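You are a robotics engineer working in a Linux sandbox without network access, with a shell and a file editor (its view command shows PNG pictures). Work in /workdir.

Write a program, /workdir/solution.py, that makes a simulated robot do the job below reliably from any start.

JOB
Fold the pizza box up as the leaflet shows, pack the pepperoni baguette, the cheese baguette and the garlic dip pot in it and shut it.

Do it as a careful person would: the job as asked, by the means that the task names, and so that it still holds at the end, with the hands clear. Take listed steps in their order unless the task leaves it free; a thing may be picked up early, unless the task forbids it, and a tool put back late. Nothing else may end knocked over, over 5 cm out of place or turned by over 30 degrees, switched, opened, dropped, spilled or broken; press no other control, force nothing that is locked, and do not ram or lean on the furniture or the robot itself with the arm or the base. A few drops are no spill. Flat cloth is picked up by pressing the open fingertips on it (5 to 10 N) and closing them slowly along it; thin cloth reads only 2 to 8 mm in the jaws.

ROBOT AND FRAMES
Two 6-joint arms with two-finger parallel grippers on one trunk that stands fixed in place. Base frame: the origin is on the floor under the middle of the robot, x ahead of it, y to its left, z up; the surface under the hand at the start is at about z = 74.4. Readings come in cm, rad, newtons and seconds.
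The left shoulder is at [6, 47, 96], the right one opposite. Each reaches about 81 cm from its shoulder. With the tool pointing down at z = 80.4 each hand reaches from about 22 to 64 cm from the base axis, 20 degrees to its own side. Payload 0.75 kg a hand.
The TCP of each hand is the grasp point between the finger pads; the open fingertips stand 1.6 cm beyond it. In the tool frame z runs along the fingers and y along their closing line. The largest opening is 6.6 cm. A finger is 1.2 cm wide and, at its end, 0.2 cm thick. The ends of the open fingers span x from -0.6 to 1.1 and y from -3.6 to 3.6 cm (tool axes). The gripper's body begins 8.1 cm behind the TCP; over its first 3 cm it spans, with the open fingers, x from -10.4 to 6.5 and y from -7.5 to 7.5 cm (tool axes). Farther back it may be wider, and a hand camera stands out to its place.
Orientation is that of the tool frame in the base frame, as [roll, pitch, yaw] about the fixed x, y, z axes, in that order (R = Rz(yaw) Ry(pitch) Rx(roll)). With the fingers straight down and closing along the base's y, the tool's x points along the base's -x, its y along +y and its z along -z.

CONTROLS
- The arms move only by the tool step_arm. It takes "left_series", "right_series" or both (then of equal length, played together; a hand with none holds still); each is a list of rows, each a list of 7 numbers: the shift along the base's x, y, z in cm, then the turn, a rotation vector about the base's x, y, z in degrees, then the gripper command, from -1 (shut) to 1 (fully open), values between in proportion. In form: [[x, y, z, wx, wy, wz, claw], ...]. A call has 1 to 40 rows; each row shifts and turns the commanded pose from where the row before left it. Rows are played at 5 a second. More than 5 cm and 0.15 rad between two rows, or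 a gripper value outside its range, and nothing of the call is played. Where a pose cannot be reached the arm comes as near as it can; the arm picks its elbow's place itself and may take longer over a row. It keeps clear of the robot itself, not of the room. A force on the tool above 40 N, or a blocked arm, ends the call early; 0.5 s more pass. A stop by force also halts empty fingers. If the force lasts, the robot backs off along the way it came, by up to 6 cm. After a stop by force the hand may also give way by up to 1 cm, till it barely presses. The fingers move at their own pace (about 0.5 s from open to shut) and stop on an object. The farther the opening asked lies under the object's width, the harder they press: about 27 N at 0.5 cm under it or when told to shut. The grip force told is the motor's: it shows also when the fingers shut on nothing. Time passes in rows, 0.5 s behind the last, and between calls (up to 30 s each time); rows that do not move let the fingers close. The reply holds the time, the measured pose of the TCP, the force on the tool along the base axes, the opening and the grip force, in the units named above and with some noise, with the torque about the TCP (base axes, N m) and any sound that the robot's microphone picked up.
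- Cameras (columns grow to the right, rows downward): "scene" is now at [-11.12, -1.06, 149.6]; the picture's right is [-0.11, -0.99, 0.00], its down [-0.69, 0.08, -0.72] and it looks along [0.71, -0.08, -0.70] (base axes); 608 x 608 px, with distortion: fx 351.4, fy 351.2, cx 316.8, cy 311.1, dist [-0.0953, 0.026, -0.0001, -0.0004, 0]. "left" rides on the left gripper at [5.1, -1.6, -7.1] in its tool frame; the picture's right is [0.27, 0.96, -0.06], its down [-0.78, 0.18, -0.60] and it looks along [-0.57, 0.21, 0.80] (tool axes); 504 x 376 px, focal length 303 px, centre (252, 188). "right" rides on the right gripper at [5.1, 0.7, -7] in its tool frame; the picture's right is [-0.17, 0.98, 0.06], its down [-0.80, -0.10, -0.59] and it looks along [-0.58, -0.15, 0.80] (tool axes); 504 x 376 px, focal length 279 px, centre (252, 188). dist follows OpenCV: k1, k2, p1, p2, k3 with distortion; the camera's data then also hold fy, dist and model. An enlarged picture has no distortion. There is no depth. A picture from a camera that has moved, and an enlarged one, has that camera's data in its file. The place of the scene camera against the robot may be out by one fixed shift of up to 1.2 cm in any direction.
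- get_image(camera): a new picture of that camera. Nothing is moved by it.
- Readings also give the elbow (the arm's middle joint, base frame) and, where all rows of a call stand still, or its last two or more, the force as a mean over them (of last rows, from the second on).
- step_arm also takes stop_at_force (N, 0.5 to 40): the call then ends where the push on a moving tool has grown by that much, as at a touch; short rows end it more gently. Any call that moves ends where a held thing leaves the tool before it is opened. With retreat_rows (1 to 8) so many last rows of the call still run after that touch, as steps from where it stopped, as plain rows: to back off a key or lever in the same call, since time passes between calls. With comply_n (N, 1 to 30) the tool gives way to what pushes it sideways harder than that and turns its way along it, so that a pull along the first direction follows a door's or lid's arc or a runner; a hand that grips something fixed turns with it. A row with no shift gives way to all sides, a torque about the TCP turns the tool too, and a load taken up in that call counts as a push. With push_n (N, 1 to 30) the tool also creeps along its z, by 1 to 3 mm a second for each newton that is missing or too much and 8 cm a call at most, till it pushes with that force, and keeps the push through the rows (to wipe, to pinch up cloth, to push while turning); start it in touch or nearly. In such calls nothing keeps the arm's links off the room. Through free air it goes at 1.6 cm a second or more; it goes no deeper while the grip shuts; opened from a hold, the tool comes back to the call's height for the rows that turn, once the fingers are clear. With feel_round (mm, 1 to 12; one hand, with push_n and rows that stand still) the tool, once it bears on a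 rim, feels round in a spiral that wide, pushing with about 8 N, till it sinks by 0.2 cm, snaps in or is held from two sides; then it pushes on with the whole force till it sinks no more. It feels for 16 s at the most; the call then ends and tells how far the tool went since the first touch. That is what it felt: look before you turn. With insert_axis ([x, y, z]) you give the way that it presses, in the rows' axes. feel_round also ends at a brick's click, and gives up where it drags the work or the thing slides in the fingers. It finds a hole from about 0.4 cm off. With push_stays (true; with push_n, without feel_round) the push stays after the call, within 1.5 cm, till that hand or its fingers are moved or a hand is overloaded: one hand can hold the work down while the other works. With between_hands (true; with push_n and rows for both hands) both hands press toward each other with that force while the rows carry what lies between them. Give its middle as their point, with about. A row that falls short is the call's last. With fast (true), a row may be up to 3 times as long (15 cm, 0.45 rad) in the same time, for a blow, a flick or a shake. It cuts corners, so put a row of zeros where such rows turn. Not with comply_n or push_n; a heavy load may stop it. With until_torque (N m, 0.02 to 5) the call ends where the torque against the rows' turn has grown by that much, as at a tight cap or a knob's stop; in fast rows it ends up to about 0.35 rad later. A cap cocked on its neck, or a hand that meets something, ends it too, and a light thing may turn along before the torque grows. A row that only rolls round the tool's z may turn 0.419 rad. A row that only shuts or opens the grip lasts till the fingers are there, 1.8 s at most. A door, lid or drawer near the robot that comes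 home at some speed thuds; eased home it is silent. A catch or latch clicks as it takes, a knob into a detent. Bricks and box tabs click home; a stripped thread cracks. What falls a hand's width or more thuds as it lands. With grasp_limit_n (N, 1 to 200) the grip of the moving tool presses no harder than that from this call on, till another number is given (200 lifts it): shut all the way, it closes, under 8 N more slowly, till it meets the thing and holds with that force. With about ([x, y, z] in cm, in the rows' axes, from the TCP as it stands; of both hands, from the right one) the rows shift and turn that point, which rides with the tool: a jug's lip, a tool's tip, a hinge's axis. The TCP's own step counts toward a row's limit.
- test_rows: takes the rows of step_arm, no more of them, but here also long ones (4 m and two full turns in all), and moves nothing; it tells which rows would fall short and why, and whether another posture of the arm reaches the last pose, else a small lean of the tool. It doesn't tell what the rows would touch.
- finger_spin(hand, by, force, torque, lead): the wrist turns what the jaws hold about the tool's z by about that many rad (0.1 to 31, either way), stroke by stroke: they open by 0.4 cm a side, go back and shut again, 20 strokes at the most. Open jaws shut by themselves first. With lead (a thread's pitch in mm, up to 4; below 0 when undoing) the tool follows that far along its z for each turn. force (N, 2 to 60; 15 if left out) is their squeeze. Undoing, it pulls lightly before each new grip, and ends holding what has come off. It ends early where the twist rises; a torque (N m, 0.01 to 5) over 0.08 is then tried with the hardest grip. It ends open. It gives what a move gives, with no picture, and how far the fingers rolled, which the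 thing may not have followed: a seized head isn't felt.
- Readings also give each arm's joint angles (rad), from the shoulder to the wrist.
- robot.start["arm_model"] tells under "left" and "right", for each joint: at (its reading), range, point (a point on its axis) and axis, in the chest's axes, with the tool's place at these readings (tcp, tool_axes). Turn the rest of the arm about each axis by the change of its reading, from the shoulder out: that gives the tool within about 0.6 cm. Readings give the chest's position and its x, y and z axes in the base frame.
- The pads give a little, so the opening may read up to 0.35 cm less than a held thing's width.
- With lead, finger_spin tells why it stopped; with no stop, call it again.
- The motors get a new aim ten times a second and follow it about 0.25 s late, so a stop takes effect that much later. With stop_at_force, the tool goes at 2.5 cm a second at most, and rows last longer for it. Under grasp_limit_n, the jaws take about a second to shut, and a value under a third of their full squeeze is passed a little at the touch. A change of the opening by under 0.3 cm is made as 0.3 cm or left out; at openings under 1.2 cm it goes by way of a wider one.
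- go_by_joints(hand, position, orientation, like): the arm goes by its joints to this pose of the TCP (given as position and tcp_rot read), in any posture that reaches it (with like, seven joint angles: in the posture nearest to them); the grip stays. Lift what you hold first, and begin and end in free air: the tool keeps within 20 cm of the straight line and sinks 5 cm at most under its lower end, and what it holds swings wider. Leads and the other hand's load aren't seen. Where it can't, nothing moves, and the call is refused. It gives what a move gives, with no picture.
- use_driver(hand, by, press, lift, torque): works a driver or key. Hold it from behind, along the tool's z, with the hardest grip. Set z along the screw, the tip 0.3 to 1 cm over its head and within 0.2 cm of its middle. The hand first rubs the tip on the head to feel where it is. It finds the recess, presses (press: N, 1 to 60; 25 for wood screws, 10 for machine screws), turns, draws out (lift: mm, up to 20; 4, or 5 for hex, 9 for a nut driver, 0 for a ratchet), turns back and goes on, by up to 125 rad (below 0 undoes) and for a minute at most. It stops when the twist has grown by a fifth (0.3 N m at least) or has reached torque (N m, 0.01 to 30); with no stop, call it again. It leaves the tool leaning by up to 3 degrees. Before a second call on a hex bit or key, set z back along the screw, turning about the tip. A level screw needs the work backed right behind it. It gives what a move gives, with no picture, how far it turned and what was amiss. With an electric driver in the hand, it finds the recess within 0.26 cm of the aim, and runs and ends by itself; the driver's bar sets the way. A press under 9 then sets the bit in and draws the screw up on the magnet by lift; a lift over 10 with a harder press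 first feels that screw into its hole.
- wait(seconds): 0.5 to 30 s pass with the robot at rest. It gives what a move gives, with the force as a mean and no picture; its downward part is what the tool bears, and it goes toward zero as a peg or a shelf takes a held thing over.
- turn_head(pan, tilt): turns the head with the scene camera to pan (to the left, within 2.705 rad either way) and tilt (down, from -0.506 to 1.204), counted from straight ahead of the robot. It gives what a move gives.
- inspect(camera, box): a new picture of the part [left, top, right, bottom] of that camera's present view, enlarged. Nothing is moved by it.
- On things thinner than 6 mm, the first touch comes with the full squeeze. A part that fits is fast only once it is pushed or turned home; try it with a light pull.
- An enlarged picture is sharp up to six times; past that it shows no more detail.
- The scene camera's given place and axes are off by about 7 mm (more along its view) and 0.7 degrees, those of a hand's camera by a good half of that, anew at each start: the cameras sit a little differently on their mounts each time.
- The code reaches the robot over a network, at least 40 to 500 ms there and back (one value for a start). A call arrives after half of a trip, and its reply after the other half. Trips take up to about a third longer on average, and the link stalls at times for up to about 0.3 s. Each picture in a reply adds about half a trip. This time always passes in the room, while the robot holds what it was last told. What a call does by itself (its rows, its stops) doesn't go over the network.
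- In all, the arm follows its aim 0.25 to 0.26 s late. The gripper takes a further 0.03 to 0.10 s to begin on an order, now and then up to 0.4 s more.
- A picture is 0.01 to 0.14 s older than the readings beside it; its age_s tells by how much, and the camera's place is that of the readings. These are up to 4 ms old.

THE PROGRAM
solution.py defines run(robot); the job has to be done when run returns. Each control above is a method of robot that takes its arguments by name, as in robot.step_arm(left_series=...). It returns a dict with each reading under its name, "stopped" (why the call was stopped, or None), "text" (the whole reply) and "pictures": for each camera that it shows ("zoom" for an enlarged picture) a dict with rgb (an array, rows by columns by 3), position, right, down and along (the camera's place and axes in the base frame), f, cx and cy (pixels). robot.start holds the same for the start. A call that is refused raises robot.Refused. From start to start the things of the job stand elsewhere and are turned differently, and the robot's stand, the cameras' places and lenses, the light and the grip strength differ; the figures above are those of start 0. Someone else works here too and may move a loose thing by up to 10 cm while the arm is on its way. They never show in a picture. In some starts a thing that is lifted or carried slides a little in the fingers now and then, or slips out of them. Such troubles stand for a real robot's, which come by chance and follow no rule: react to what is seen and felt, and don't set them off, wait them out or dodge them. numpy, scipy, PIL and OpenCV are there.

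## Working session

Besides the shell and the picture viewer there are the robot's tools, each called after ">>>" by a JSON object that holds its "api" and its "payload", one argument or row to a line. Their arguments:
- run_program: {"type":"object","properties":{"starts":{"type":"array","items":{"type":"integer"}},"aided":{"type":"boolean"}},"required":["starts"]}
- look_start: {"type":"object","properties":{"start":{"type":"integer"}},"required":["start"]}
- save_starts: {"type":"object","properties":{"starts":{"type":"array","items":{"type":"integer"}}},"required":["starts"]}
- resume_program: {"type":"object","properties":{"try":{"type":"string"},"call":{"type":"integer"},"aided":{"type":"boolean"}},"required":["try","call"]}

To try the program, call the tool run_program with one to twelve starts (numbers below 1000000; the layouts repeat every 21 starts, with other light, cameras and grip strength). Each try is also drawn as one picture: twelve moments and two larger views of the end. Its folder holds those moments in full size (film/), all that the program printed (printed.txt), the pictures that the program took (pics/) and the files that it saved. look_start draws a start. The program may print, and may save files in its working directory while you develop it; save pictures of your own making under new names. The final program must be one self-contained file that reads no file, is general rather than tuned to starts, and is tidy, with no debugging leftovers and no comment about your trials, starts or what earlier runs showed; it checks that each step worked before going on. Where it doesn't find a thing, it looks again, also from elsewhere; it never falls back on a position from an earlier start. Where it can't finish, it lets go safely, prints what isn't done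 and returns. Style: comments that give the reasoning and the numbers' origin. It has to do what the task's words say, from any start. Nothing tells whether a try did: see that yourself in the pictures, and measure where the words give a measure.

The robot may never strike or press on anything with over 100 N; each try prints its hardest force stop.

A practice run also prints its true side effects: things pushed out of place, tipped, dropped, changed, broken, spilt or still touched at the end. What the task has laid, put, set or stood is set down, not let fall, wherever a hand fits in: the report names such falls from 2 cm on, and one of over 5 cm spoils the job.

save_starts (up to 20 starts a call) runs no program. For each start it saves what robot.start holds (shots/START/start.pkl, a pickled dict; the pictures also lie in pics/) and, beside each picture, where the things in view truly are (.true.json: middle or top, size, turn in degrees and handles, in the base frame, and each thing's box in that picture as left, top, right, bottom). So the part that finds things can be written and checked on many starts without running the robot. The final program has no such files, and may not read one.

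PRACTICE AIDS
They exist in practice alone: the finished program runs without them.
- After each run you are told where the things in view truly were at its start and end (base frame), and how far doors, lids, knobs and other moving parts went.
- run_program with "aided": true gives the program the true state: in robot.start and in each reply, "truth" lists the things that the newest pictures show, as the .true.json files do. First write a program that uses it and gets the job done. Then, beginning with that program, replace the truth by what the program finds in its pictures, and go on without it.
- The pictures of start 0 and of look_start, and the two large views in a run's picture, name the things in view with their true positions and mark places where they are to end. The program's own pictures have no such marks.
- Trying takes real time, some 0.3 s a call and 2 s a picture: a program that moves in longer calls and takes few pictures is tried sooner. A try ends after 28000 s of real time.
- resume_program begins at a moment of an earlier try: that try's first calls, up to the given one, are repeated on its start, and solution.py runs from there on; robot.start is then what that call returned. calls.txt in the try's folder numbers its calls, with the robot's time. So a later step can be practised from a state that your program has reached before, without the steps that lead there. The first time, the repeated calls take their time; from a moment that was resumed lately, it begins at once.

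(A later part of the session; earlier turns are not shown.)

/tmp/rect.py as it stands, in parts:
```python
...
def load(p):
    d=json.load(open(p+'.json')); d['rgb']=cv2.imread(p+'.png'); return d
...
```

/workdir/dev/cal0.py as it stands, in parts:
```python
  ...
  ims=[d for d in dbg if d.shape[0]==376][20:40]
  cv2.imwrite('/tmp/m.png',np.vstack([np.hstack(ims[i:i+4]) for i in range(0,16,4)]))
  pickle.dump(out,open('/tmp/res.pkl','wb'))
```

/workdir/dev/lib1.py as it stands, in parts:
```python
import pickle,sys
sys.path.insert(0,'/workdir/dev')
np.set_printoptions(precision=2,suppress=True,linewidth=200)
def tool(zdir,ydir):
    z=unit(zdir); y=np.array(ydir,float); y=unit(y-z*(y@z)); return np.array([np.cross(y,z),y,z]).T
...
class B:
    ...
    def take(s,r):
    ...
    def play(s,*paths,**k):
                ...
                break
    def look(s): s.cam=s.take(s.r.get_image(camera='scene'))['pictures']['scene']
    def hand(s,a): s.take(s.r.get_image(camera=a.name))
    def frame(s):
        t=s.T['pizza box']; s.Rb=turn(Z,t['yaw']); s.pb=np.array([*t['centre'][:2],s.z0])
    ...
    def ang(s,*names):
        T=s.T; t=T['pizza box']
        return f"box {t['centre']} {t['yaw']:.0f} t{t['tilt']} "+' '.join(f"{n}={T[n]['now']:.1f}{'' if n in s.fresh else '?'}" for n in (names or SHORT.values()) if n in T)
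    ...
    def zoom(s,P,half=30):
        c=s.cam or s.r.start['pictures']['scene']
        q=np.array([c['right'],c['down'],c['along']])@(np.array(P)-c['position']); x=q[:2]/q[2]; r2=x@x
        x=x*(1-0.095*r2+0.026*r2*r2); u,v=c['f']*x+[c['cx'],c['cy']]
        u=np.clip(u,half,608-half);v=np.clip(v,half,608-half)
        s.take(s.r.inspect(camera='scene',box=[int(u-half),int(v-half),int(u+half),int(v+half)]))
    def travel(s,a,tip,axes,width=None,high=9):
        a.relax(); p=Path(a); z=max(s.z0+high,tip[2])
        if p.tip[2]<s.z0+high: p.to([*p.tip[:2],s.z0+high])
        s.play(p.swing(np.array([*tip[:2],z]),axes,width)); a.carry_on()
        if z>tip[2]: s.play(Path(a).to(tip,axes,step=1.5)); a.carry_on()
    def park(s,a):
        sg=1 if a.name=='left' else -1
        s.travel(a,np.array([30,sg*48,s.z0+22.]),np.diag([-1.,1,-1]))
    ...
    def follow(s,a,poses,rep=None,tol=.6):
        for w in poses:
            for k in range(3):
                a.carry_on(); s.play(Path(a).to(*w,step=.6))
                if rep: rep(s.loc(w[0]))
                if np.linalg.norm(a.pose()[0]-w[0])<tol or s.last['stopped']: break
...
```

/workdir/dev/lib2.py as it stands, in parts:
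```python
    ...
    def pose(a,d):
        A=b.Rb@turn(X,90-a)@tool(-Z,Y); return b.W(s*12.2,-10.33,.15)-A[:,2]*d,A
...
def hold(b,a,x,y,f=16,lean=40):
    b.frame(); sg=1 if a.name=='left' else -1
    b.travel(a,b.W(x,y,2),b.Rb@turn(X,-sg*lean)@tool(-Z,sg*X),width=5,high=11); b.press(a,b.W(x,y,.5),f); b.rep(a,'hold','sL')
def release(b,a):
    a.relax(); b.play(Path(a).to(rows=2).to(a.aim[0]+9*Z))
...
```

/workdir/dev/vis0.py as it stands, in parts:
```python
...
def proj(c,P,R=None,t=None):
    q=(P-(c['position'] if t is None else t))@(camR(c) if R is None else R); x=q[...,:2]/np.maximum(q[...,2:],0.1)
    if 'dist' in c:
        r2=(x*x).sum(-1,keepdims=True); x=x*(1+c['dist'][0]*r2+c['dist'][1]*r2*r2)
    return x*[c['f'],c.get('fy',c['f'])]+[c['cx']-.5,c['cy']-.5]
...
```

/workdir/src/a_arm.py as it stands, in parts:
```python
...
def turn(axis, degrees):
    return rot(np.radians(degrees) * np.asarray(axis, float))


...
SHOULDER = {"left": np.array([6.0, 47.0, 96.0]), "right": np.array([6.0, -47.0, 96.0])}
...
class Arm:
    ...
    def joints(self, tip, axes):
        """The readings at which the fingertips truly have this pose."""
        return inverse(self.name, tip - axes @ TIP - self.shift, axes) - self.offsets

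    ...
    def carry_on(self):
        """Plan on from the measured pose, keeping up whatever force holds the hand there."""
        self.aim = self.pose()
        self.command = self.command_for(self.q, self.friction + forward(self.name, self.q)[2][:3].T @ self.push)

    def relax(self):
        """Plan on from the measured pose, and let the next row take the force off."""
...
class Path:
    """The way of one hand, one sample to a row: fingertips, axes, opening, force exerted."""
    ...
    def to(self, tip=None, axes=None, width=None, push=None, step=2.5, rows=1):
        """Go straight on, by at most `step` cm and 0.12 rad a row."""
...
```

```bash
cd /workdir && cat runs/035_start0/printed.txt | cut -c1-260; ls runs/035_start0 runs/035_start0/film; cat dev/vis0.py
```

```text
grip5 in [-10.23   0.36] out [-6.07  0.  ] F [-5. -4. 23.] 0.76 6.18 5.9 0.1
up in [-10.36   0.44] out [-6.09 -0.04] F [-12. -12.  26.] 0.92 5.9 4.8 33.7
rest 10.6
press [-11.8    3.12   0.45] e [ 0.02  0.   -0.03] F [ 4. -5. 27.] w 0.0 box [41.9, -10.1, 74.5] -8 t0 sL=-0.0
under [ 1. -1. -8.] 5.01 box [41.9, -10.1, 74.5] -8 t0 feR=22.1 sR=-0.0
pinch [ 1. -2.  6.] 0.19 box [41.9, -10.1, 74.5] -8 t0 feR=49.1 sR=-0.0
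up [  3.51 -11.2   17.98] e [ 0.18  0.09 -0.04] F [13.  7. -6.] w 0.19 box [38.2, -9.7, 82.3] -8 t49 sL=49.1 sR=-5.7 feR=50.1
down [ 12.05 -11.28   1.5 ] e [-0.14  0.01  0.01] F [-11.  -3.   5.] w 0.19 box [42.3, -9.7, 74.5] -10 t0 sL=24.1 sR=3.2 feR=50.1
hold [-0.01  3.91  0.65] e [ 0.02  0.01 -0.02] F [-8.  4. 28.] w 4.93 box [42.3, -9.7, 74.5] -10 t0 sL=24.1
at [-4. -7.  5.] [4.57 0.69] box [42.3, -9.7, 74.5] -10 t0 sL=24.1
pushed [-9. -2. -5.] [-0.06  3.67] box [42.4, -9.7, 74.5] -10 t0 sL=92.4
111 [-12.  -7.   4.] [-1.46  3.57] box [42.4, -9.7, 74.5] -10 t0 sL=114.2
132 [-12.  -7.   5.] [-2.57  2.96] box [42.4, -9.7, 74.5] -10 t0 sL=134.0
138 [-13. -10.  11.] [-2.82  2.72] box [42.4, -9.7, 74.5] -10 t0 sL=138.7
off [ 1.  2. -8.] [0.88 8.17] box [42.4, -9.7, 74.5] -10 t0 sL=83.0
press [ 12.24 -14.46   0.67] e [0. 0. 0.] F [-5. -3. 14.] w 0.0 box [42.5, -9.6, 74.5] -10 t0 sL=83.0
press [11.76 -6.04  0.55] e [ 0.01 -0.01  0.01] F [-11.  -7.  27.] w 0.0 box [42.5, -9.7, 74.5] -10 t0 sL=83.0
box [42.5, -9.7, 74.5] -10 t0 feR=8.3
wall [-10.35   6.95   1.96] e [-0.05 -0.05 -0.04] F [-10.   8.   6.] w 0.19 box [42.5, -9.7, 74.5] -10 t0 sL=89.4 sR=-0.0
up [-2.59  6.46 17.13] e [-0.96 -0.49  0.09] F [-16.   8.   6.] w 0.21 box [45.7, -10.5, 82.4] -8 t47 sL=77.1 sR=45.2
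down [-10.54   7.12   2.13] e [-0.2   0.17 -0.01] F [ 2. -1.  4.] w 0.19 box [42.3, -9.5, 74.6] -10 t1 sL=90.2 sR=22.3
hold [0.08 3.93 0.6 ] e [ 0.03  0.   -0.05] F [ 7. -4. 28.] w 4.99 box [42.3, -9.6, 74.5] -10 t0 sL=83.0
at [14. 11. -8.] [4.73 0.74] box [42.3, -9.6, 74.5] -10 t0 sR=22.3
pushed [16.  9. -6.] [-0.29  3.62] box [42.3, -9.6, 74.5] -10 t0 sR=96.7
115 [21. 10. -6.] [-1.31  3.78] box [42.2, -9.7, 74.6] -10 t0 sR=109.6
129 [18.  8. -2.] [-1.85  3.62] box [42.2, -9.7, 74.6] -10 t1 sR=118.7
137 [ 5. -2. 12.] [-2.86  2.76] box [42.1, -9.6, 74.5] -11 t0 sR=137.9
off [ 3.  1. -8.] [1.55 7.87] box [42.1, -9.6, 74.5] -10 t0 sR=85.3
  ! right hand out of reach, approached as far as the arm can row 6 (row 6: the arm would meet the robot's body; short by 0.5 cm and 0.0 rad)
STOP right hand out of reach, approached as far as the arm can
  ! right hand out of reach, approached as far as the arm can row 1 (row 1: the arm would meet the robot's body; short by 0.6 cm and 0.0 rad)
STOP right hand out of reach, approached as far as the arm can
  ! right hand out of reach, approached as far as the arm can row 1 (row 1: the arm would meet the robot's body; short by 0.6 cm and 0.0 rad)
STOP right hand out of reach, approached as far as the arm can
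half [-15. -18.   9.] [-1.26 -0.62 -0.6 ] 6.43 box [43.3, -9.1, 74.7] -8 t1 feL=13.7 sL=113.1
squeezed [-3. -5.  3.] [1.15 0.54 0.31] 0.0 box [44.3, -8.4, 74.5] -7 t0 feL=1.2 sL=89.9
off [ 1.  1. -8.] [0.04 0.23 0.04] 2.5 box [44.3, -8.4, 74.5] -7 t0 feL=1.2 sL=83.3
half [ -8. -17.   7.] [ 2.67 -3.6   0.36] 6.54 box [44.3, -8.4, 74.5] -7 t0 feR=23.6 sR=94.7
STOP stopped in row 8 (right hand): the arm was blocked (hand on something outside); the commanded pose is now the measured one
squeezed [ 7.  5. -2.] [0. 0. 0.] 5.82 box [44.2, -8.4, 74.5] -7 t0 feR=11.3 sR=95.3
off [ 3.  2. -7.] [ 0.01  0.02 -0.16] 2.53 box [44.1, -8.3, 74.5] -8 t0 feR=2.9 sR=85.3
hold [ 0.26 -2.88  0.83] e [ 0.   -0.01  0.  ] F [-8. -6. 30.] w 5.02 box [44.2, -8.1, 74.5] -8 t0 sL=83.0
half [-24.  22.  11.] [-1.39  0.18 -0.62] 6.34 box [45.2, -9.0, 74.7] -9 t1 beL=13.1 sL=113.9
STOP stopped in row 6 (left hand): the force on the tool passed its limit at 40 N (the readings are from after the stop); the commanded pose is now the mea
squeezed [ 9. -9.  0.] [0. 0. 0.] 4.06 box [46.2, -10.0, 74.7] -10 t1 beL=12.0 sL=113.5
STOP stopped in row 4 (left hand): the force on the tool passed its limit at 40 N (the readings are from after the stop); the commanded pose is now the mea
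off [-0.  1. -0.] [0. 0. 0.] 2.5 box [45.6, -9.0, 75.8] -9 t4 beL=11.2 sL=112.4
  ! left hand out of reach, approached as far as the arm can row 1 (row 1: joint 2 at its end (1 is at the shoulder); short by 0.6 cm and 0.017 rad)
STOP left hand out of reach, approached as far as the arm can
  ! left hand out of reach, approached as far as the arm can row 1 (row 1: joint 2 at its end (1 is at the shoulder); short by 0.7 cm and 0.017 rad)
STOP left hand out of reach, approached as far as the arm can
  ! left hand out of reach, approached as far as the arm can row 1 (row 1: joint 2 at its end (1 is at the shoulder); short by 0.7 cm and 0.017 rad)
STOP left hand out of reach, approached as far as the arm can
  ! left hand out of reach, approached as far as the arm can row 1 (row 1: joint 2 at its end (1 is at the shoulder); short by 0.3 cm and 0.0 rad)
STOP left hand out of reach, approached as far as the arm can
  ! left hand out of reach, approached as far as the arm can row 1 (row 1: joint 2 at its end (1 is at the shoulder); short by 0.4 cm and 0.0 rad)
STOP left hand out of reach, approached as far as the arm can
half [23. -7. -4.] [0. 0. 0.] 6.59 box [53.2, -11.9, 77.5] -66 t12 beR=-7.4? sR=74.9
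  ! left hand out of reach, approached as far as the arm can row 1 (row 1: joint 2 at its end (1 is at the shoulder); short by 1.1 cm and 0.017 rad)
STOP left hand out of reach, approached as far as the arm can
squeezed [ 7. -2.  2.] [0. 0. 0.] 6.59 box [53.2, -11.9, 77.5] -66 t11 beR=-7.4? sR=74.9
off [-8.  2.  0.] [ 0.45 -0.36  2.14] 2.53 box [53.2, -11.9, 77.5] -66 t11 beR=-7.4? sR=74.9
box [37.0, -12.4, 74.5] -54 t0 sL=81.0? sR=74.9 feL=-0.7 feR=3.0 beL=1.0? beR=-7.4? fw=0.6 top=1.2 in=1.2 bw=-0.2? lid=10.7? wL=1.3? wR=1.2? flap=0.4?
runs/035_start0:
calls.txt
film
film.png
jl.pkl
pics
printed.txt
solution.py

runs/035_start0/film:
00_0s.png
01_13s.png
02_36s.png
03_55s.png
04_81s.png
05_99s.png
06_139s.png
07_179s.png
08_221s.png
09_287s.png
10_338s.png
11_351s.png
import numpy as np, cv2
from scipy.spatial.transform import Rotation as Rot
from scipy.optimize import least_squares
def mirror(p): return [(-x,y) for x,y in reversed(p)]
def sym(p): return p+mirror(p)
PANELS={
 'base':(None,None,None,sym([(10.17,-10.66),(10.17,10.65)])),
 'front':('base',(0,-10.66),(-1,0),sym([(10.25,-15.46),(10.25,-10.66)])),
 'top':('front',(0,-15.46),(-1,0),sym([(9.9,-16.15),(9.9,-15.46)])),
 'inner':('top',(0,-16.15),(-1,0),sym([(3.75,-20.65),(4.0,-20.95),(7.15,-20.95),(7.4,-20.65),(9.6,-20.65),(9.9,-16.15)])),
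 'back':('base',(0,10.65),(1,0),sym([(10.25,10.65),(10.25,15.44)])),
 'lid':('back',(0,15.44),(1,0),sym([(9.85,15.44),(9.85,35.74)])),
 'flap':('lid',(0,35.74),(1,0),sym([(9.3,35.74),(8.1,39.75)])),
}
for s,n in((1,'R'),(-1,'L')):
    m=(lambda p:p) if s>0 else mirror
    PANELS['side'+n]=('base',(s*10.17,0),(0,-s),m([(10.17,-10.33),(14.97,-10.33),(14.97,10.32),(10.17,10.32)]))
    PANELS['fear'+n]=('side'+n,(0,-10.33),(-1,0),m([(10.45,-16.2),(13.75,-16.2),(14.8,-14.25),(14.8,-10.33),(10.45,-10.33)]))
    PANELS['bear'+n]=('side'+n,(0,10.32),(1,0),m([(10.45,10.32),(14.8,10.32),(14.8,13.8),(13.75,15.75),(10.45,15.75)]))
    PANELS['wing'+n]=('lid',(s*9.7,0),(0,-s),m([(9.7,15.95),(10.6,16.15),(11.5,16.75),(12.5,18.0),(13.7,20.4),(13.7,33.5),(9.7,35.1)]))
def frames(ang):
    F={'base':(np.eye(3),np.array([0,0,0.15]))}
    for n,(par,pv,ax,_) in PANELS.items():
        if par is None: continue
        R=Rot.from_rotvec(np.radians(ang.get(n,0))*np.array([*ax,0.])).as_matrix(); p=np.array([*pv,0.]); R0,t0=F[par]
        F[n]=(R0@R,t0+R0@(p-R@p))
    return F
def samples(step=0.5):
    out=[]
    for k,(n,(_,_,_,poly)) in enumerate(PANELS.items()):
        P=np.array(poly)
        for a,b in zip(P,np.roll(P,-1,0)):
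            L=np.linalg.norm(b-a); m=int(L/step); d=(b-a)/L
            for t in (np.arange(m)+.5)/max(m,1): out.append([k,*(a+t*(b-a)),*d])
    return np.array(out)
S=samples()
def camR(c): return np.array([c['right'],c['down'],c['along']]).T
def proj(c,P,R=None,t=None):
    q=(P-(c['position'] if t is None else t))@(camR(c) if R is None else R); x=q[...,:2]/np.maximum(q[...,2:],0.1)
    if 'dist' in c:
        r2=(x*x).sum(-1,keepdims=True); x=x*(1+c['dist'][0]*r2+c['dist'][1]*r2*r2)
    return x*[c['f'],c.get('fy',c['f'])]+[c['cx']-.5,c['cy']-.5]
def fit_flat(c,Rb,pb,prior=(1.0,0.08),dbg=None):
    rgb=cv2.GaussianBlur(c['rgb'].astype('f4'),(0,0),0.8); lum=rgb.mean(2)
    ch=(rgb[...,0]-rgb[...,2])/(rgb.sum(2)+20)
    card=np.median(ch[(ch>0.09)&(lum>60)]); cl=np.median(lum[(ch>0.09)&(lum>60)])
    dark=cv2.dilate(cv2.morphologyEx((lum<0.55*cl).astype('u1'),cv2.MORPH_OPEN,np.ones((7,7))),np.ones((5,5)))
    P=np.c_[S[:,1:3],np.zeros(len(S))]; N=np.c_[S[:,4],-S[:,3],np.zeros(len(S))]
    polys=[np.array(v[3],'f4') for v in PANELS.values()]
    free=np.array([all(cv2.pointPolygonTest(p,tuple((a+0.6*n)[:2]),False)<0 for p in polys) for a,n in zip(P,N)])
    P=P[free]@Rb.T+pb; N=N[free]@Rb.T; D=np.cross([0,0,1],N)
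    P[:,2]+=0.3*(((c['position']-P)*N).sum(1)<0)
    R0=camR(c); t0=np.array(c['position']); x=np.zeros(6); piv=t0+R0[:,2]*10
    def cam(x): Q=Rot.from_rotvec(x[3:]).as_matrix(); return Q@R0,piv+Q@(t0-piv)+x[:3]
    for rad in (30,20,12,6,4,3):
        u=proj(c,P,*cam(x)); d=proj(c,P+0.05*D,*cam(x))-u; n=np.c_[d[:,1],-d[:,0]]; n/=np.linalg.norm(n,axis=1,keepdims=True)
        n*=np.sign(((proj(c,P+0.05*N,*cam(x))-u)*n).sum(1))[:,None]
        k=np.arange(-rad-3,rad+3.1,.5); G=(u[:,None]+k[None,:,None]*n[:,None]).astype('f4')
        def get(im,v): return cv2.remap(im.astype('f4'),G[...,0],G[...,1],cv2.INTER_LINEAR,borderValue=v)
        C=get(ch,0)/card; Lm=get(lum,0)/cl; bad=get(dark,1)>0.01
        sc=(C[:,:-12]-C[:,12:])*(~(bad[:,:-12]|bad[:,12:]))
        g=np.clip(Lm[:,7:-5]-Lm[:,5:-7],0,None)+0.3*np.clip(C[:,5:-7]-C[:,7:-5],0,None)
        g=g*(sc>0.35); i=g.argmax(1); ok=g.max(1)>0.04
        off=k[6:-6][i]; tgt=u+off[:,None]*n
        def res(x): return np.r_[((proj(c,P[ok],*cam(x))-tgt[ok])*n[ok]).sum(1),x[:3]/prior[0],x[3:]/prior[1]]
        x=least_squares(res,x,loss='cauchy',f_scale=max(1,rad/5)).x
    r=res(x)[:-6]
    if dbg is not None:
        im=c['rgb'][...,::-1].copy()
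        for p in proj(c,P): cv2.circle(im,tuple(np.clip(p,-9,999).round().astype(int)),0,(255,0,0),1)
        for p,o in zip(proj(c,P,*cam(x)),ok): cv2.circle(im,tuple(np.clip(p,-9,999).round().astype(int)),1,(0,255,0) if o else (0,0,255),-1)
        dbg.append(im)
    c["obs"]=((P[ok]-pb)@Rb,tgt[ok],n[ok],S[free][ok])
    return cam(x),ok.sum(),np.median(np.abs(r)),(S[free][ok],r/np.abs(((proj(c,P+0.05*N,*cam(x))-proj(c,P,*cam(x)))*n).sum(1)[ok]/0.05))
```

View /workdir/runs/035_start0/film.png

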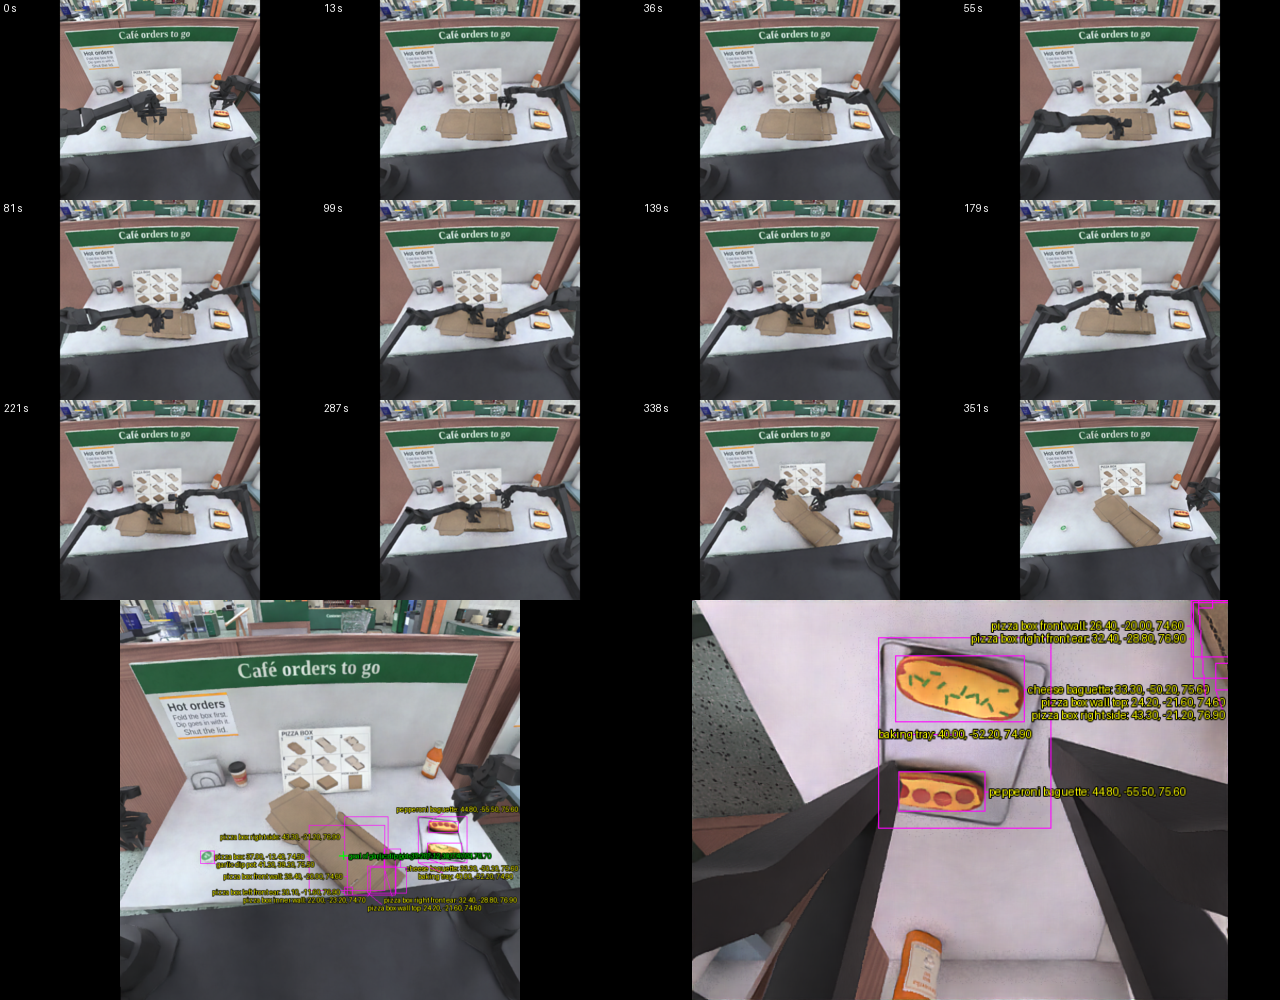

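View /workdir/start0/pics/000_scene.png

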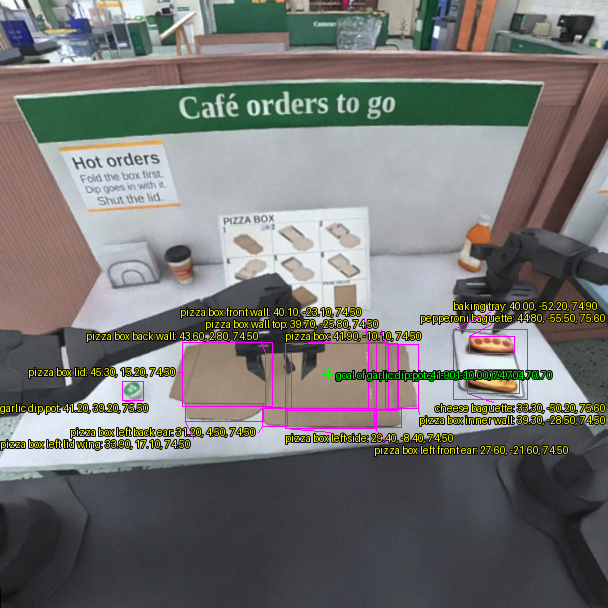

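```bash
cd /workdir && cat runs/035_start0/calls.txt | cut -c1-120 | sed -n 95,135p; python3 -c "
import json;d=json.load(open('shots/0/pics/000_scene.true.json'))
for t in d if isinstance(d,list) else d['things']: print(t)
" | cut -c1-400
```

```text
95 298.5 s step_arm
96 301.5 s step_arm
97 303.9 s step_arm
98 306.1 s step_arm
99 307.4 s step_arm
100 311.6 s step_arm
101 313.0 s step_arm
102 315.5 s step_arm
103 318.7 s step_arm
104 320.8 s step_arm
105 323.2 s step_arm
106 326.8 s step_arm
107 328.0 s step_arm
108 329.1 s step_arm
109 330.3 s step_arm
110 331.5 s step_arm
111 332.6 s step_arm
112 333.8 s step_arm
113 336.2 s step_arm
114 338.4 s step_arm
115 343.6 s step_arm
116 348.4 s step_arm
117 348.9 s get_image
118 349.6 s inspect
119 350.5 s get_image
{'name': 'pizza box', 'centre': [41.9, -10.1, 74.5], 'size': [20.3, 21.3, 0.3], 'yaw': -8.0, 'tilt': 0, 'foot_top_z': [74.4, 74.7], 'box': [285, 343, 376, 410]}
{'name': 'pepperoni baguette', 'centre': [44.8, -55.5, 75.6], 'size': [12.4, 4.8, 1.7], 'yaw': -104.0, 'tilt': 0, 'foot_top_z': [74.8, 76.4], 'box': [469, 336, 514, 353]}
{'name': 'pizza box inside', 'top': [41.9, -10.0, 74.7], 'size': [17.6, 17.6], 'yaw': -8.0}
{'name': 'cheese baguette', 'centre': [33.3, -50.2, 75.6], 'size': [12.4, 4.8, 1.7], 'yaw': -112.0, 'tilt': 0, 'foot_top_z': [74.8, 76.4], 'box': [467, 369, 519, 393]}
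{'name': 'garlic dip pot', 'centre': [41.2, 39.2, 75.5], 'size': [4.6, 4.6, 2.3], 'yaw': -126.0, 'tilt': 0, 'foot_top_z': [74.4, 76.7], 'box': [122, 381, 143, 400]}
{'name': 'pizza box left back ear', 'centre': [31.2, 4.5, 74.5], 'handles': [[32.4, 6.4, 74.5]], 'moves': 'turns', 'axis': [0.99, -0.14, 0.0], 'pivot': [30.7, 1.8, 74.5], 'now': 0.0, 'shut_open': [90.0, 0.0], 'box': [262, 408, 287, 426]}
{'name': 'pizza box left side', 'centre': [29.4, -8.4, 74.5], 'moves': 'turns', 'axis': [0.14, 0.99, 0.0], 'pivot': [31.8, -8.8, 74.5], 'now': 0.0, 'shut_open': [90.0, 0.0], 'box': [285, 408, 376, 428]}
{'name': 'pizza box back wall', 'centre': [43.6, 2.8, 74.5], 'moves': 'turns', 'axis': [0.99, -0.14, 0.0], 'pivot': [43.3, 0.4, 74.5], 'now': -0.0, 'shut_open': [90.0, 0.0], 'box': [265, 353, 291, 408]}
{'name': 'pizza box left lid wing', 'centre': [33.9, 17.1, 74.5], 'handles': [[32.7, 18.4, 74.5]], 'moves': 'turns', 'axis': [0.14, 0.99, 0.0], 'pivot': [35.7, 16.6, 74.5], 'now': 0.0, 'shut_open': [90.0, 0.0], 'box': [185, 403, 263, 421]}
{'name': 'pizza box inner wall', 'centre': [39.3, -28.5, 74.5], 'handles': [[39.1, -30.0, 74.5]], 'moves': 'turns', 'axis': [-0.99, 0.14, 0.0], 'pivot': [39.7, -26.1, 74.5], 'now': 0.0, 'shut_open': [90.0, 0.0], 'box': [388, 344, 418, 408]}
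{'name': 'pizza box wall top', 'centre': [39.7, -25.8, 74.5], 'moves': 'turns', 'axis': [-0.99, 0.14, 0.0], 'pivot': [39.8, -25.5, 74.5], 'now': 0.0, 'shut_open': [90.0, 0.0], 'box': [385, 344, 398, 408]}
{'name': 'baking tray', 'centre': [40.0, -52.2, 74.9], 'size': [16.4, 20.6, 0.9], 'yaw': 73.0, 'tilt': 0, 'foot_top_z': [74.4, 75.3], 'box': [453, 329, 527, 399]}
{'name': 'pizza box front wall', 'centre': [40.1, -23.1, 74.5], 'moves': 'turns', 'axis': [-0.99, 0.14, 0.0], 'pivot': [40.4, -20.7, 74.5], 'now': -0.0, 'shut_open': [90.0, 0.0], 'box': [368, 343, 397, 410]}
{'name': 'pizza box lid', 'centre': [45.3, 15.2, 74.5], 'moves': 'turns', 'axis': [0.99, -0.14, 0.0], 'pivot': [43.9, 5.2, 74.5], 'now': 0.0, 'shut_open': [90.0, 0.0], 'box': [182, 342, 272, 406]}
{'name': 'pizza box left front ear', 'centre': [27.6, -21.6, 74.5], 'handles': [[28.3, -23.9, 74.5]], 'moves': 'turns', 'axis': [-0.99, 0.14, 0.0], 'pivot': [27.9, -18.7, 74.5], 'now': -0.0, 'shut_open': [90.0, 0.0], 'box': [374, 409, 401, 427]}
{'name': 'pizza box right back ear', 'centre': [56.0, 1.1, 74.5], 'handles': [[55.9, 3.1, 74.5]], 'moves': 'turns', 'axis': [0.99, -0.14, 0.0], 'pivot': [55.8, -1.6, 74.5], 'now': 0.0, 'shut_open': [90.0, 0.0]}
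```

```bash
cd /workdir && cat > /tmp/top.py <<'E'
import pickle,json,sys,numpy as np,cv2
sys.path.insert(0,'/workdir/dev'); from vis0 import *
tiles=[]
for s in range(20):
    st=pickle.load(open(f'/workdir/shots/{s}/start.pkl','rb')); c=st['pictures']['scene']
    T=json.load(open(f'/workdir/shots/{s}/pics/000_scene.true.json')); T=T if isinstance(T,list) else T['things']; T={t['name']:t for t in T}
    z0=T['pizza box']['foot_top_z'][0]
    k=2.4; xs=np.arange(85,10,-1/k); ys=np.arange(65,-70,-1/k); G=np.stack(np.meshgrid(xs,ys,indexing='ij'),-1); P=np.dstack([G,np.full(G.shape[:2],z0)])
    u=proj(c,P).astype('f4'); im=cv2.remap(c['rgb'][...,::-1].copy(),u[...,0],u[...,1],cv2.INTER_LINEAR)
    for n,v in PANELS.items():
        p=np.array(v[3])+[41,-7]; cv2.polylines(im,[np.c_[(65-p[:,1])*k,(85-p[:,0])*k].astype(int)],True,(255,0,0),1)
    cv2.putText(im,str(s),(3,20),0,.7,(0,255,255),2); tiles.append(im)
    g=lambda n:(T[n]['centre'][:2],T[n]['yaw']) if n in T else None
    print(s,g('pizza box'),g('baking tray'),g('garlic dip pot'))
cv2.imwrite('/tmp/m.png',np.vstack([np.hstack(tiles[i:i+4]) for i in range(0,20,4)]))
E
python3 /tmp/top.py
```

```text
0 ([41.9, -10.1], -8.0) ([40.0, -52.2], 73.0) ([41.2, 39.2], -126.0)
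1 ([38.3, -14.1], 24.0) None ([34.8, 40.7], -45.0)
2 ([42.3, -15.3], 3.0) ([31.5, -50.9], -135.0) ([49.1, 30.0], 46.0)
3 ([35.0, -20.2], 5.0) ([39.0, -53.1], 3.0) ([36.5, 31.4], -71.0)
4 ([41.2, -0.6], 10.0) None ([34.7, 45.5], -174.0)
5 ([41.1, -12.3], -11.0) None ([54.2, 44.6], -139.0)
6 ([49.4, -14.2], 3.0) ([48.4, -49.8], -153.0) ([53.8, 34.8], -149.0)
7 ([44.0, -5.6], 34.0) None ([32.9, 46.6], 112.0)
8 ([46.3, -7.0], 5.0) None ([22.3, 38.7], 11.0)
9 ([42.9, -2.8], 1.0) None ([58.8, 42.0], 92.0)
10 ([45.2, -4.6], 18.0) ([39.9, -46.0], -66.0) ([56.7, 35.1], -134.0)
11 ([36.1, -9.1], -15.0) ([34.1, -44.2], -32.0) ([27.7, 20.2], 157.0)
12 ([47.2, -3.8], 19.0) None ([38.3, 47.2], -109.0)
13 ([42.5, -9.9], 30.0) ([45.3, -44.9], 58.0) ([35.3, 44.9], 150.0)
14 ([37.2, 8.2], -162.0) None ([35.5, 35.4], 77.0)
15 ([48.6, -1.0], 13.0) None ([64.2, 43.2], -44.0)
16 ([47.1, -10.6], 2.0) ([41.5, -46.5], -108.0) ([62.5, 28.5], -72.0)
17 ([37.5, -6.8], 32.0) ([62.6, -44.4], 61.0) ([38.7, 40.4], 98.0)
18 ([37.5, -13.2], -6.0) None ([54.5, 24.2], 171.0)
19 ([45.2, 3.4], 3.0) None ([27.0, 43.1], 91.0)
```

View /tmp/m.png

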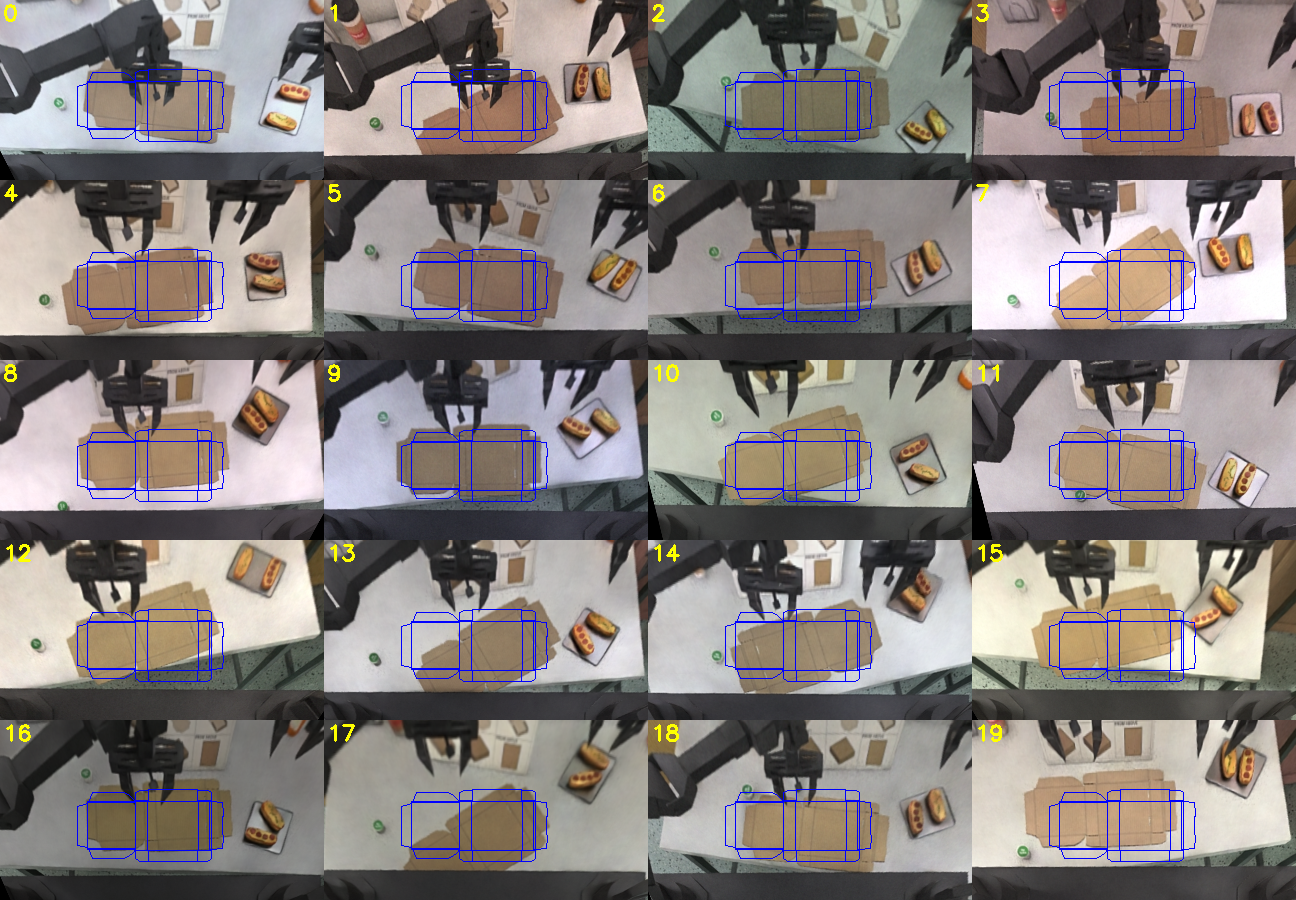

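```bash
cd /workdir && grep -n "wait" runs/035_start0/calls.txt; cat > dev/lib3.py <<'E'
import itertools
BODY=np.array([[x,y,z] for z in (-9.6,-12.6) for x,y in ((2,7.5),(2,-7.5),(-2,7.5),(-2,-7.5),(-10.6,2),(-10.6,-2))]+[[6.3,2.5,-8],[6.3,-2.5,-8]])
def strain(b,a,tip,A,floor=1.):
    q=a.joints(tip,A); P=tip+BODY@A.T
    deck=np.minimum(21-P[:,0],87-P[:,2]).max()
    v=[(0.68-q[2])*10,(q[1]-1.17)*20,(0.35-q[4])*10,(q[4]-2.1)*10,(abs(q[3])-2.9)*10,(abs(q[5])-2.9)*10,deck,b.z0+floor-P[:,2].min(),
       np.linalg.norm(tip-A[:,2]*21.5-SHOULDER[a.name])-59]
    return np.clip(v,0,None).sum()
def grip(b,close,lean=0,psi=0,tilt=0,flip=1):
    c=b.Rb@turn(Z,psi)@close
    return turn(np.cross(Z,c),tilt)@turn(c,lean)@tool(-Z,flip*c)
def choose(b,a,close,tips,lean,psi=(0,),tilt=(0,),floor=1.):
    """option lists are ordered: first is best"""
    best=None
    for l,p,t,f in itertools.product(lean,psi,tilt,(1,-1)):
        c=abs(l-lean[0])/40+abs(p-psi[0])/30+abs(t-tilt[0])/15
        if best and c>best[0]: continue
        A=grip(b,close,l,p,t,f); T=tips(A) if callable(tips) else tips
        s=max(strain(b,a,x,A,floor) for x in T); c+=3*s+.1*abs(a.joints(T[0],A)[5])
        if not best or c<best[0]: best=c,A,(l,p,t,f,round(s,2))
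    print('  chose',a.name,best[2]); return best[1]
def fold_ear(b,a,s,e,gap=0,wait=0):
    n=('fe' if e<0 else 'be')+('R' if s>0 else 'L'); sn='s'+n[2]; b.frame()
    def rep(t): print(t,(b.Rb.T@a.force).round(0),b.Rb.T@(a.pose()[0]-a.aim[0]),a.opening,b.ang(n,sn))
    out=s*b.Rb[:,0]
    def at(A,u,v,z,w,f): return b.W(s*(10.17-u),e*(10.33-v),z)-f*np.sign(A[:,1]@out)*A[:,1]*w/2,A,w
    W=[(-2.2,-4.6,1.1),(0.5,-4.6,1.1),(2.6,-3.6,1.1),(3.9,-1.8,1.1),(4.2,0.3,1.1),(3.8,1.5,1.1)]
    A=choose(b,a,X,lambda A:[at(A,*w,5,1)[0] for w in W+[(*W[0][:2],7)]],[-e*l for l in (20,30,40)],[s*e*p for p in (0,10,20,30)])
    b.travel(a,*at(A,*W[0][:2],7,5,1)); b.follow(a,[at(A,*W[0],5,1)]); a.carry_on(); p=Path(a)
    for w in W[1:3]: p.to(*at(A,*w,5,1),step=.7)
    b.play(p); rep('broke'); a.carry_on(); p=Path(a)
    for w in W[3:]: p.to(*at(A,*w,5,1),step=.7)
    b.play(p); rep('round'); a.relax()
    W=[(1.8,-4.6,2.4,6),(3.2,-2,2.4,6),(3.4,.5,2.4,6),(2.8,2.5,2.4,5.6),(1.5,3.6,2.4,3),(gap/2,3.8,2.4,gap)]
    b.play(Path(a).to(*at(A,3.6,-3,1.5,5,1),step=1.5).to(*at(A,3.6,-3,7,5,1))); rep('off')
    A=choose(b,a,X,lambda A:[at(A,*w,-1)[0] for w in W],[-e*l for l in (20,30,40,45)],[s*e*p for p in (0,10,20)],[-s*t for t in (0,5,10)])
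    b.travel(a,*at(A,*W[0][:2],7,6,-1),high=6); b.follow(a,[at(A,*W[0],-1)]); a.carry_on(); p=Path(a); rep('down')
    for w in W[1:3]: p.to(*at(A,*w,-1),step=.8)
    b.play(p); rep('half'); a.carry_on(); p=Path(a)
    for w in W[3:]: p.to(*at(A,*w,-1),step=.8,rows=3)
    b.play(p.to(rows=1+5*wait)); rep('squeezed'); a.relax()
    b.play(Path(a).to(width=2.5,rows=2).to(a.aim[0]+5*Z)); b.take(b.r.wait(seconds=2)); rep('off')
E
cat > dev/e23.py <<'E'
def run(robot):
    b=B(robot,0,74.38); b.look(); b.frame(); L,R=b.L,b.R
    for s in (-1,1): fold_ear(b,R,s,-1,gap=.8)
    release(b,L); b.park(L); hold(b,R,0,-3,lean=30)
    for s in (-1,1): fold_ear(b,L,s,1)
    release(b,R); b.park(R); b.park(L); b.look(); print(b.ang()); b.zoom(b.pb,90); b.look()
E
cat > mk.sh <<'E'
cat src/a_arm.py dev/lib1.py dev/lib2.py dev/lib3.py dev/$1.py > solution.py
E
sh mk.sh e23
```

```text
45:45 138.8 s wait
52:52 168.8 s wait
78:78 256.8 s wait
```

>>> {"api": "resume_program", "payload": {
  "try": "035_start0",
  "call": 79,
  "aided": true
}}

```text
start 0: the program ran to its end; ended at 419 s after 61 calls; force stops 0; side effects: none; picture: runs/036_start0/film.png
truly, at the start (base frame, cm): pizza box middle [41.9, -10.1, 74.5], turned -8.0 degrees; pepperoni baguette middle [44.8, -55.5, 75.6], turned -104.0 degrees; pizza box inside top [41.9, -10.0, 74.7], turned -8.0 degrees; cheese baguette middle [33.3, -50.2, 75.6], turned -112.0 degrees; garlic dip pot middle [41.2, 39.2, 75.5], turned -126.0 degrees; pizza box left back ear middle [31.2, 4.5, 74.5], turned to 0.0 degrees (shut 90.0, open 0.0); pizza box left side middle [29.4, -8.4, 74.5], turned to 0.0 degrees (shut 90.0, open 0.0); pizza box back wall middle [43.6, 2.8, 74.5], turned to -0.0 degrees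 (shut 90.0, open 0.0); pizza box left lid wing middle [33.9, 17.1, 74.5], turned to 0.0 degrees (shut 90.0, open 0.0); pizza box inner wall middle [39.3, -28.5, 74.5], turned to 0.0 degrees (shut 90.0, open 0.0); pizza box wall top middle [39.7, -25.8, 74.5], turned to 0.0 degrees (shut 90.0, open 0.0); baking tray middle [40.0, -52.2, 74.9], turned 73.0 degrees; pizza box front wall middle [40.1, -23.1, 74.5], turned to -0.0 degrees (shut 90.0, open 0.0); pizza box lid middle [45.3, 15.2, 74.5], turned to 0.0 degrees (shut 90.0, open 0.0); pizza box left front ear middle [27.6, -21.6, 74.5], turned to -0.0 degrees (shut 90.0, open 0.0); pizza box right back ear middle [56.0, 1.1, 74.5], turned to 0.0 degrees (shut 90.0, open 0.0)
truly, at the end (base frame, cm): pizza box middle [42.5, -9.8, 74.5], turned -11.0 degrees; pepperoni baguette middle [44.8, -55.5, 75.6], turned -104.0 degrees; pizza box inside top [42.5, -9.6, 74.7], turned -11.0 degrees; cheese baguette middle [33.3, -50.2, 75.6], turned -112.0 degrees; garlic dip pot middle [41.2, 39.2, 75.5], turned -126.0 degrees; baking tray middle [40.0, -52.2, 74.9], turned 73.0 degrees; pizza box inner wall middle [38.8, -27.9, 74.7], turned to 1.1 degrees (shut 90.0, open 0.0); pizza box wall top middle [39.3, -25.3, 74.6], turned to 0.3 degrees (shut 90.0, open 0.0); pizza box front wall middle [39.9, -22.6, 74.6], turned to 0.4 degrees (shut 90.0, open 0.0); pizza box left front ear middle [32.9, -18.2, 77.4], turned to 93.4 degrees (shut 90.0, open 0.0); pizza box lid flap middle [49.9, 27.2, 74.5], turned to 0.0 degrees (shut 90.0, open 0.0); pizza box right front ear middle [48.2, -21.3, 77.6], turned to 91.9 degrees (shut 90.0, open 0.0); pizza box left lid wing middle [36.2, 18.0, 74.6], turned to 1.3 degrees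 (shut 90.0, open 0.0); pizza box lid middle [47.5, 15.4, 74.6], turned to -1.4 degrees (shut 90.0, open 0.0)
truly, parts that move: pizza box left back ear turns from 90 (shut) to 0 (open) degrees: 0 at the start, -10 to 172 on the way, 93.9 at the end; pizza box left side turns from 90 (shut) to 0 (open) degrees: 0 at the start, 0 to 139.2 on the way, 79.1 at the end; pizza box back wall turns from 90 (shut) to 0 (open) degrees: -0 at the start, -0 to 18.6 on the way, 1.2 at the end; pizza box left lid wing turns from 90 (shut) to 0 (open) degrees: 0 at the start, 0 to 5 on the way, 1.3 at the end; pizza box inner wall turns from 90 (shut) to 0 (open) degrees: 0 at the start, 0 to 1.5 on the way, 1.1 at the end; pizza box wall top turns from 90 (shut) to 0 (open) degrees: 0 at the start, 0 to 0.6 on the way, 0.3 at the end; pizza box front wall turns from 90 (shut) to 0 (open) degrees: -0 at the start, -2.6 to 2.3 on the way, 0.4 at the end; pizza box lid turns from 90 (shut) to 0 (open) degrees: 0 at the start, -2.3 to 9.1 on the way, -1.4 at the end
box [42.1, -9.6, 74.5] -11 t0 feL=93.5 sL=83.2
  chose right (20, 0, 0, -1, np.float64(0.0))
broke [12.  5. -7.] [ 0.43 -0.19  0.22] 4.99 box [42.1, -9.6, 74.5] -11 t0 feR=36.7 sR=85.2
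round [-8. -8.  4.] [-0.06 -0.02 -0.24] 4.98 box [42.1, -9.6, 74.5] -11 t0 feR=128.5 sR=85.3
off [ 0.  1. -8.] [-0.23  0.34  0.09] 4.99 box [42.1, -9.6, 74.5] -11 t0 feR=65.5 sR=81.1
  chose right (20, 0, 0, -1, np.float64(0.0))
down [-1.  1.  5.] [0. 0. 0.] 5.98 box [42.1, -9.6, 74.5] -11 t0 feR=65.5 sR=81.1
half [-10.  -7.   4.] [ 0.22 -0.32 -0.07] 5.98 box [42.1, -9.6, 74.5] -11 t0 feR=102.5 sR=81.1
squeezed [-12. -10.   5.] [ 0.   -0.13 -0.12] 0.85 box [42.1, -9.6, 74.5] -10 t0 feR=172.0 sR=85.6
off [ 2.  1. -8.] [0.19 0.35 0.28] 2.54 box [42.1, -9.6, 74.5] -10 t0 feR=92.0 sR=78.7
hold [ 0.18 -2.98  0.63] e [ 0.01 -0.02 -0.01] F [-1. -3. 29.] w 5.06 box [42.2, -9.6, 74.5] -10 t0 sL=83.2
  chose left (-20, 0, 0, 1, np.float64(0.0))
broke [-12.   9.   3.] [-0.19  0.03 -0.25] 5.01 box [42.2, -9.6, 74.5] -10 t0 beL=39.4 sL=83.9
round [-15.  12.   3.] [ 0.35  0.29 -0.14] 4.99 box [42.2, -9.6, 74.5] -10 t0 beL=120.8 sL=82.7
off [ 1. -1. -8.] [-0.23 -0.26 -0.14] 4.99 box [42.2, -9.6, 74.5] -10 t0 beL=61.3 sL=76.9
  chose left (-20, 0, 0, 1, np.float64(0.0))
down [ 2. -0.  5.] [0. 0. 0.] 5.98 box [42.3, -9.6, 74.5] -10 t0 beL=61.3 sL=76.9
half [-10.   9.   3.] [ 0.18  0.26 -0.2 ] 5.98 box [42.3, -9.6, 74.5] -10 t0 beL=100.8 sL=76.9
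squeezed [-3.  5.  3.] [ 0.25  0.17 -0.04] 0.74 box [42.2, -9.6, 74.5] -10 t0 beL=172.0 sL=88.3
off [ 1. -1. -8.] [-0.11 -0.56  0.12] 2.46 box [42.3, -9.6, 74.5] -10 t0 beL=93.9 sL=79.1
  chose left (-40, 10, 0, 1, np.float64(0.0))
broke [21. -7. -9.] [0.43 0.45 0.29] 4.98 box [42.3, -9.6, 74.5] -10 t0 beR=31.9 sR=80.1
round [-16.  10.   5.] [-0.29 -0.05 -0.37] 4.98 box [42.3, -9.6, 74.5] -10 t0 beR=114.1 sR=77.4
off [ 1. -0. -8.] [-0.05 -0.37 -0.03] 4.98 box [42.3, -9.6, 74.5] -10 t0 beR=57.9 sR=74.2
  chose left (-45, 20, 0, 1, np.float64(0.0))
down [-14.   6.   6.] [0. 0. 0.] 5.97 box [42.3, -9.6, 74.5] -10 t0 beR=57.8 sR=74.2
half [-17.   8.   6.] [ 0.18  0.32 -0.17] 5.97 box [42.3, -9.6, 74.5] -10 t0 beR=99.2 sR=74.2
squeezed [-26.  18.  10.] [ 0.42  0.9  -0.13] 1.42 box [42.5, -9.8, 74.5] -11 t0 beR=172.0 sR=86.9
off [14. -6. -8.] [0.77 0.2  0.47] 2.51 box [42.5, -9.8, 74.5] -11 t0 beR=94.2 sR=76.0
box [42.5, -9.8, 74.5] -11 t0 sL=79.1? sR=76.0? feL=93.4 feR=91.9 beL=93.9? beR=94.2? fw=0.4 top=0.3 in=1.1 bw=1.2? lid=-1.4 wL=1.3 wR=1.4? flap=0.0
```

```bash
cd /workdir && head -12 runs/036_start0/printed.txt; ls runs/036_start0/pics; tail -4 runs/036_start0/calls.txt; cp $(ls runs/036_start0/pics/*zoom*.png | tail -1) /tmp/m.png
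```

```text
  chose right (20, 0, 0, 1, np.float64(0.0))
broke [-7. -6.  2.] [-0.22  0.19 -0.13] 5.06 box [42.1, -9.6, 74.5] -10 t0 feL=43.7 sL=82.9
round [-6. -6.  4.] [ 0.32 -0.29 -0.12] 5.02 box [42.1, -9.6, 74.5] -10 t0 feL=116.2 sL=82.5
off [ 2.  1. -7.] [0.03 0.26 0.13] 5.04 box [42.1, -9.6, 74.5] -10 t0 feL=58.9 sL=81.4
  chose right (20, 20, 0, 1, np.float64(0.0))
down [2. 1. 5.] [0. 0. 0.] 6.05 box [42.1, -9.6, 74.5] -10 t0 feL=58.9 sL=81.4
half [-5. -7.  3.] [ 0.11 -0.09 -0.17] 6.03 box [42.1, -9.6, 74.5] -10 t0 feL=107.1 sL=81.4
squeezed [ -7. -16.   8.] [ 0.53 -0.77 -0.26] 1.18 box [42.1, -9.6, 74.5] -11 t0 feL=172.0 sL=98.4
off [ 0.  1. -9.] [-0.1   0.42  0.35] 2.5 box [42.1, -9.6, 74.5] -11 t0 feL=93.5 sL=83.2
  chose right (20, 0, 0, -1, np.float64(0.0))
broke [12.  5. -7.] [ 0.43 -0.19  0.22] 4.99 box [42.1, -9.6, 74.5] -11 t0 feR=36.7 sR=85.2
round [-8. -8.  4.] [-0.06 -0.02 -0.24] 4.98 box [42.1, -9.6, 74.5] -11 t0 feR=128.5 sR=85.3
104_scene.json
104_scene.png
170_scene.json
170_scene.png
171_zoom.json
171_zoom.png
172_scene.json
172_scene.png
137 416.9 s step_arm
138 417.4 s get_image
139 418.1 s inspect
140 418.8 s get_image
```

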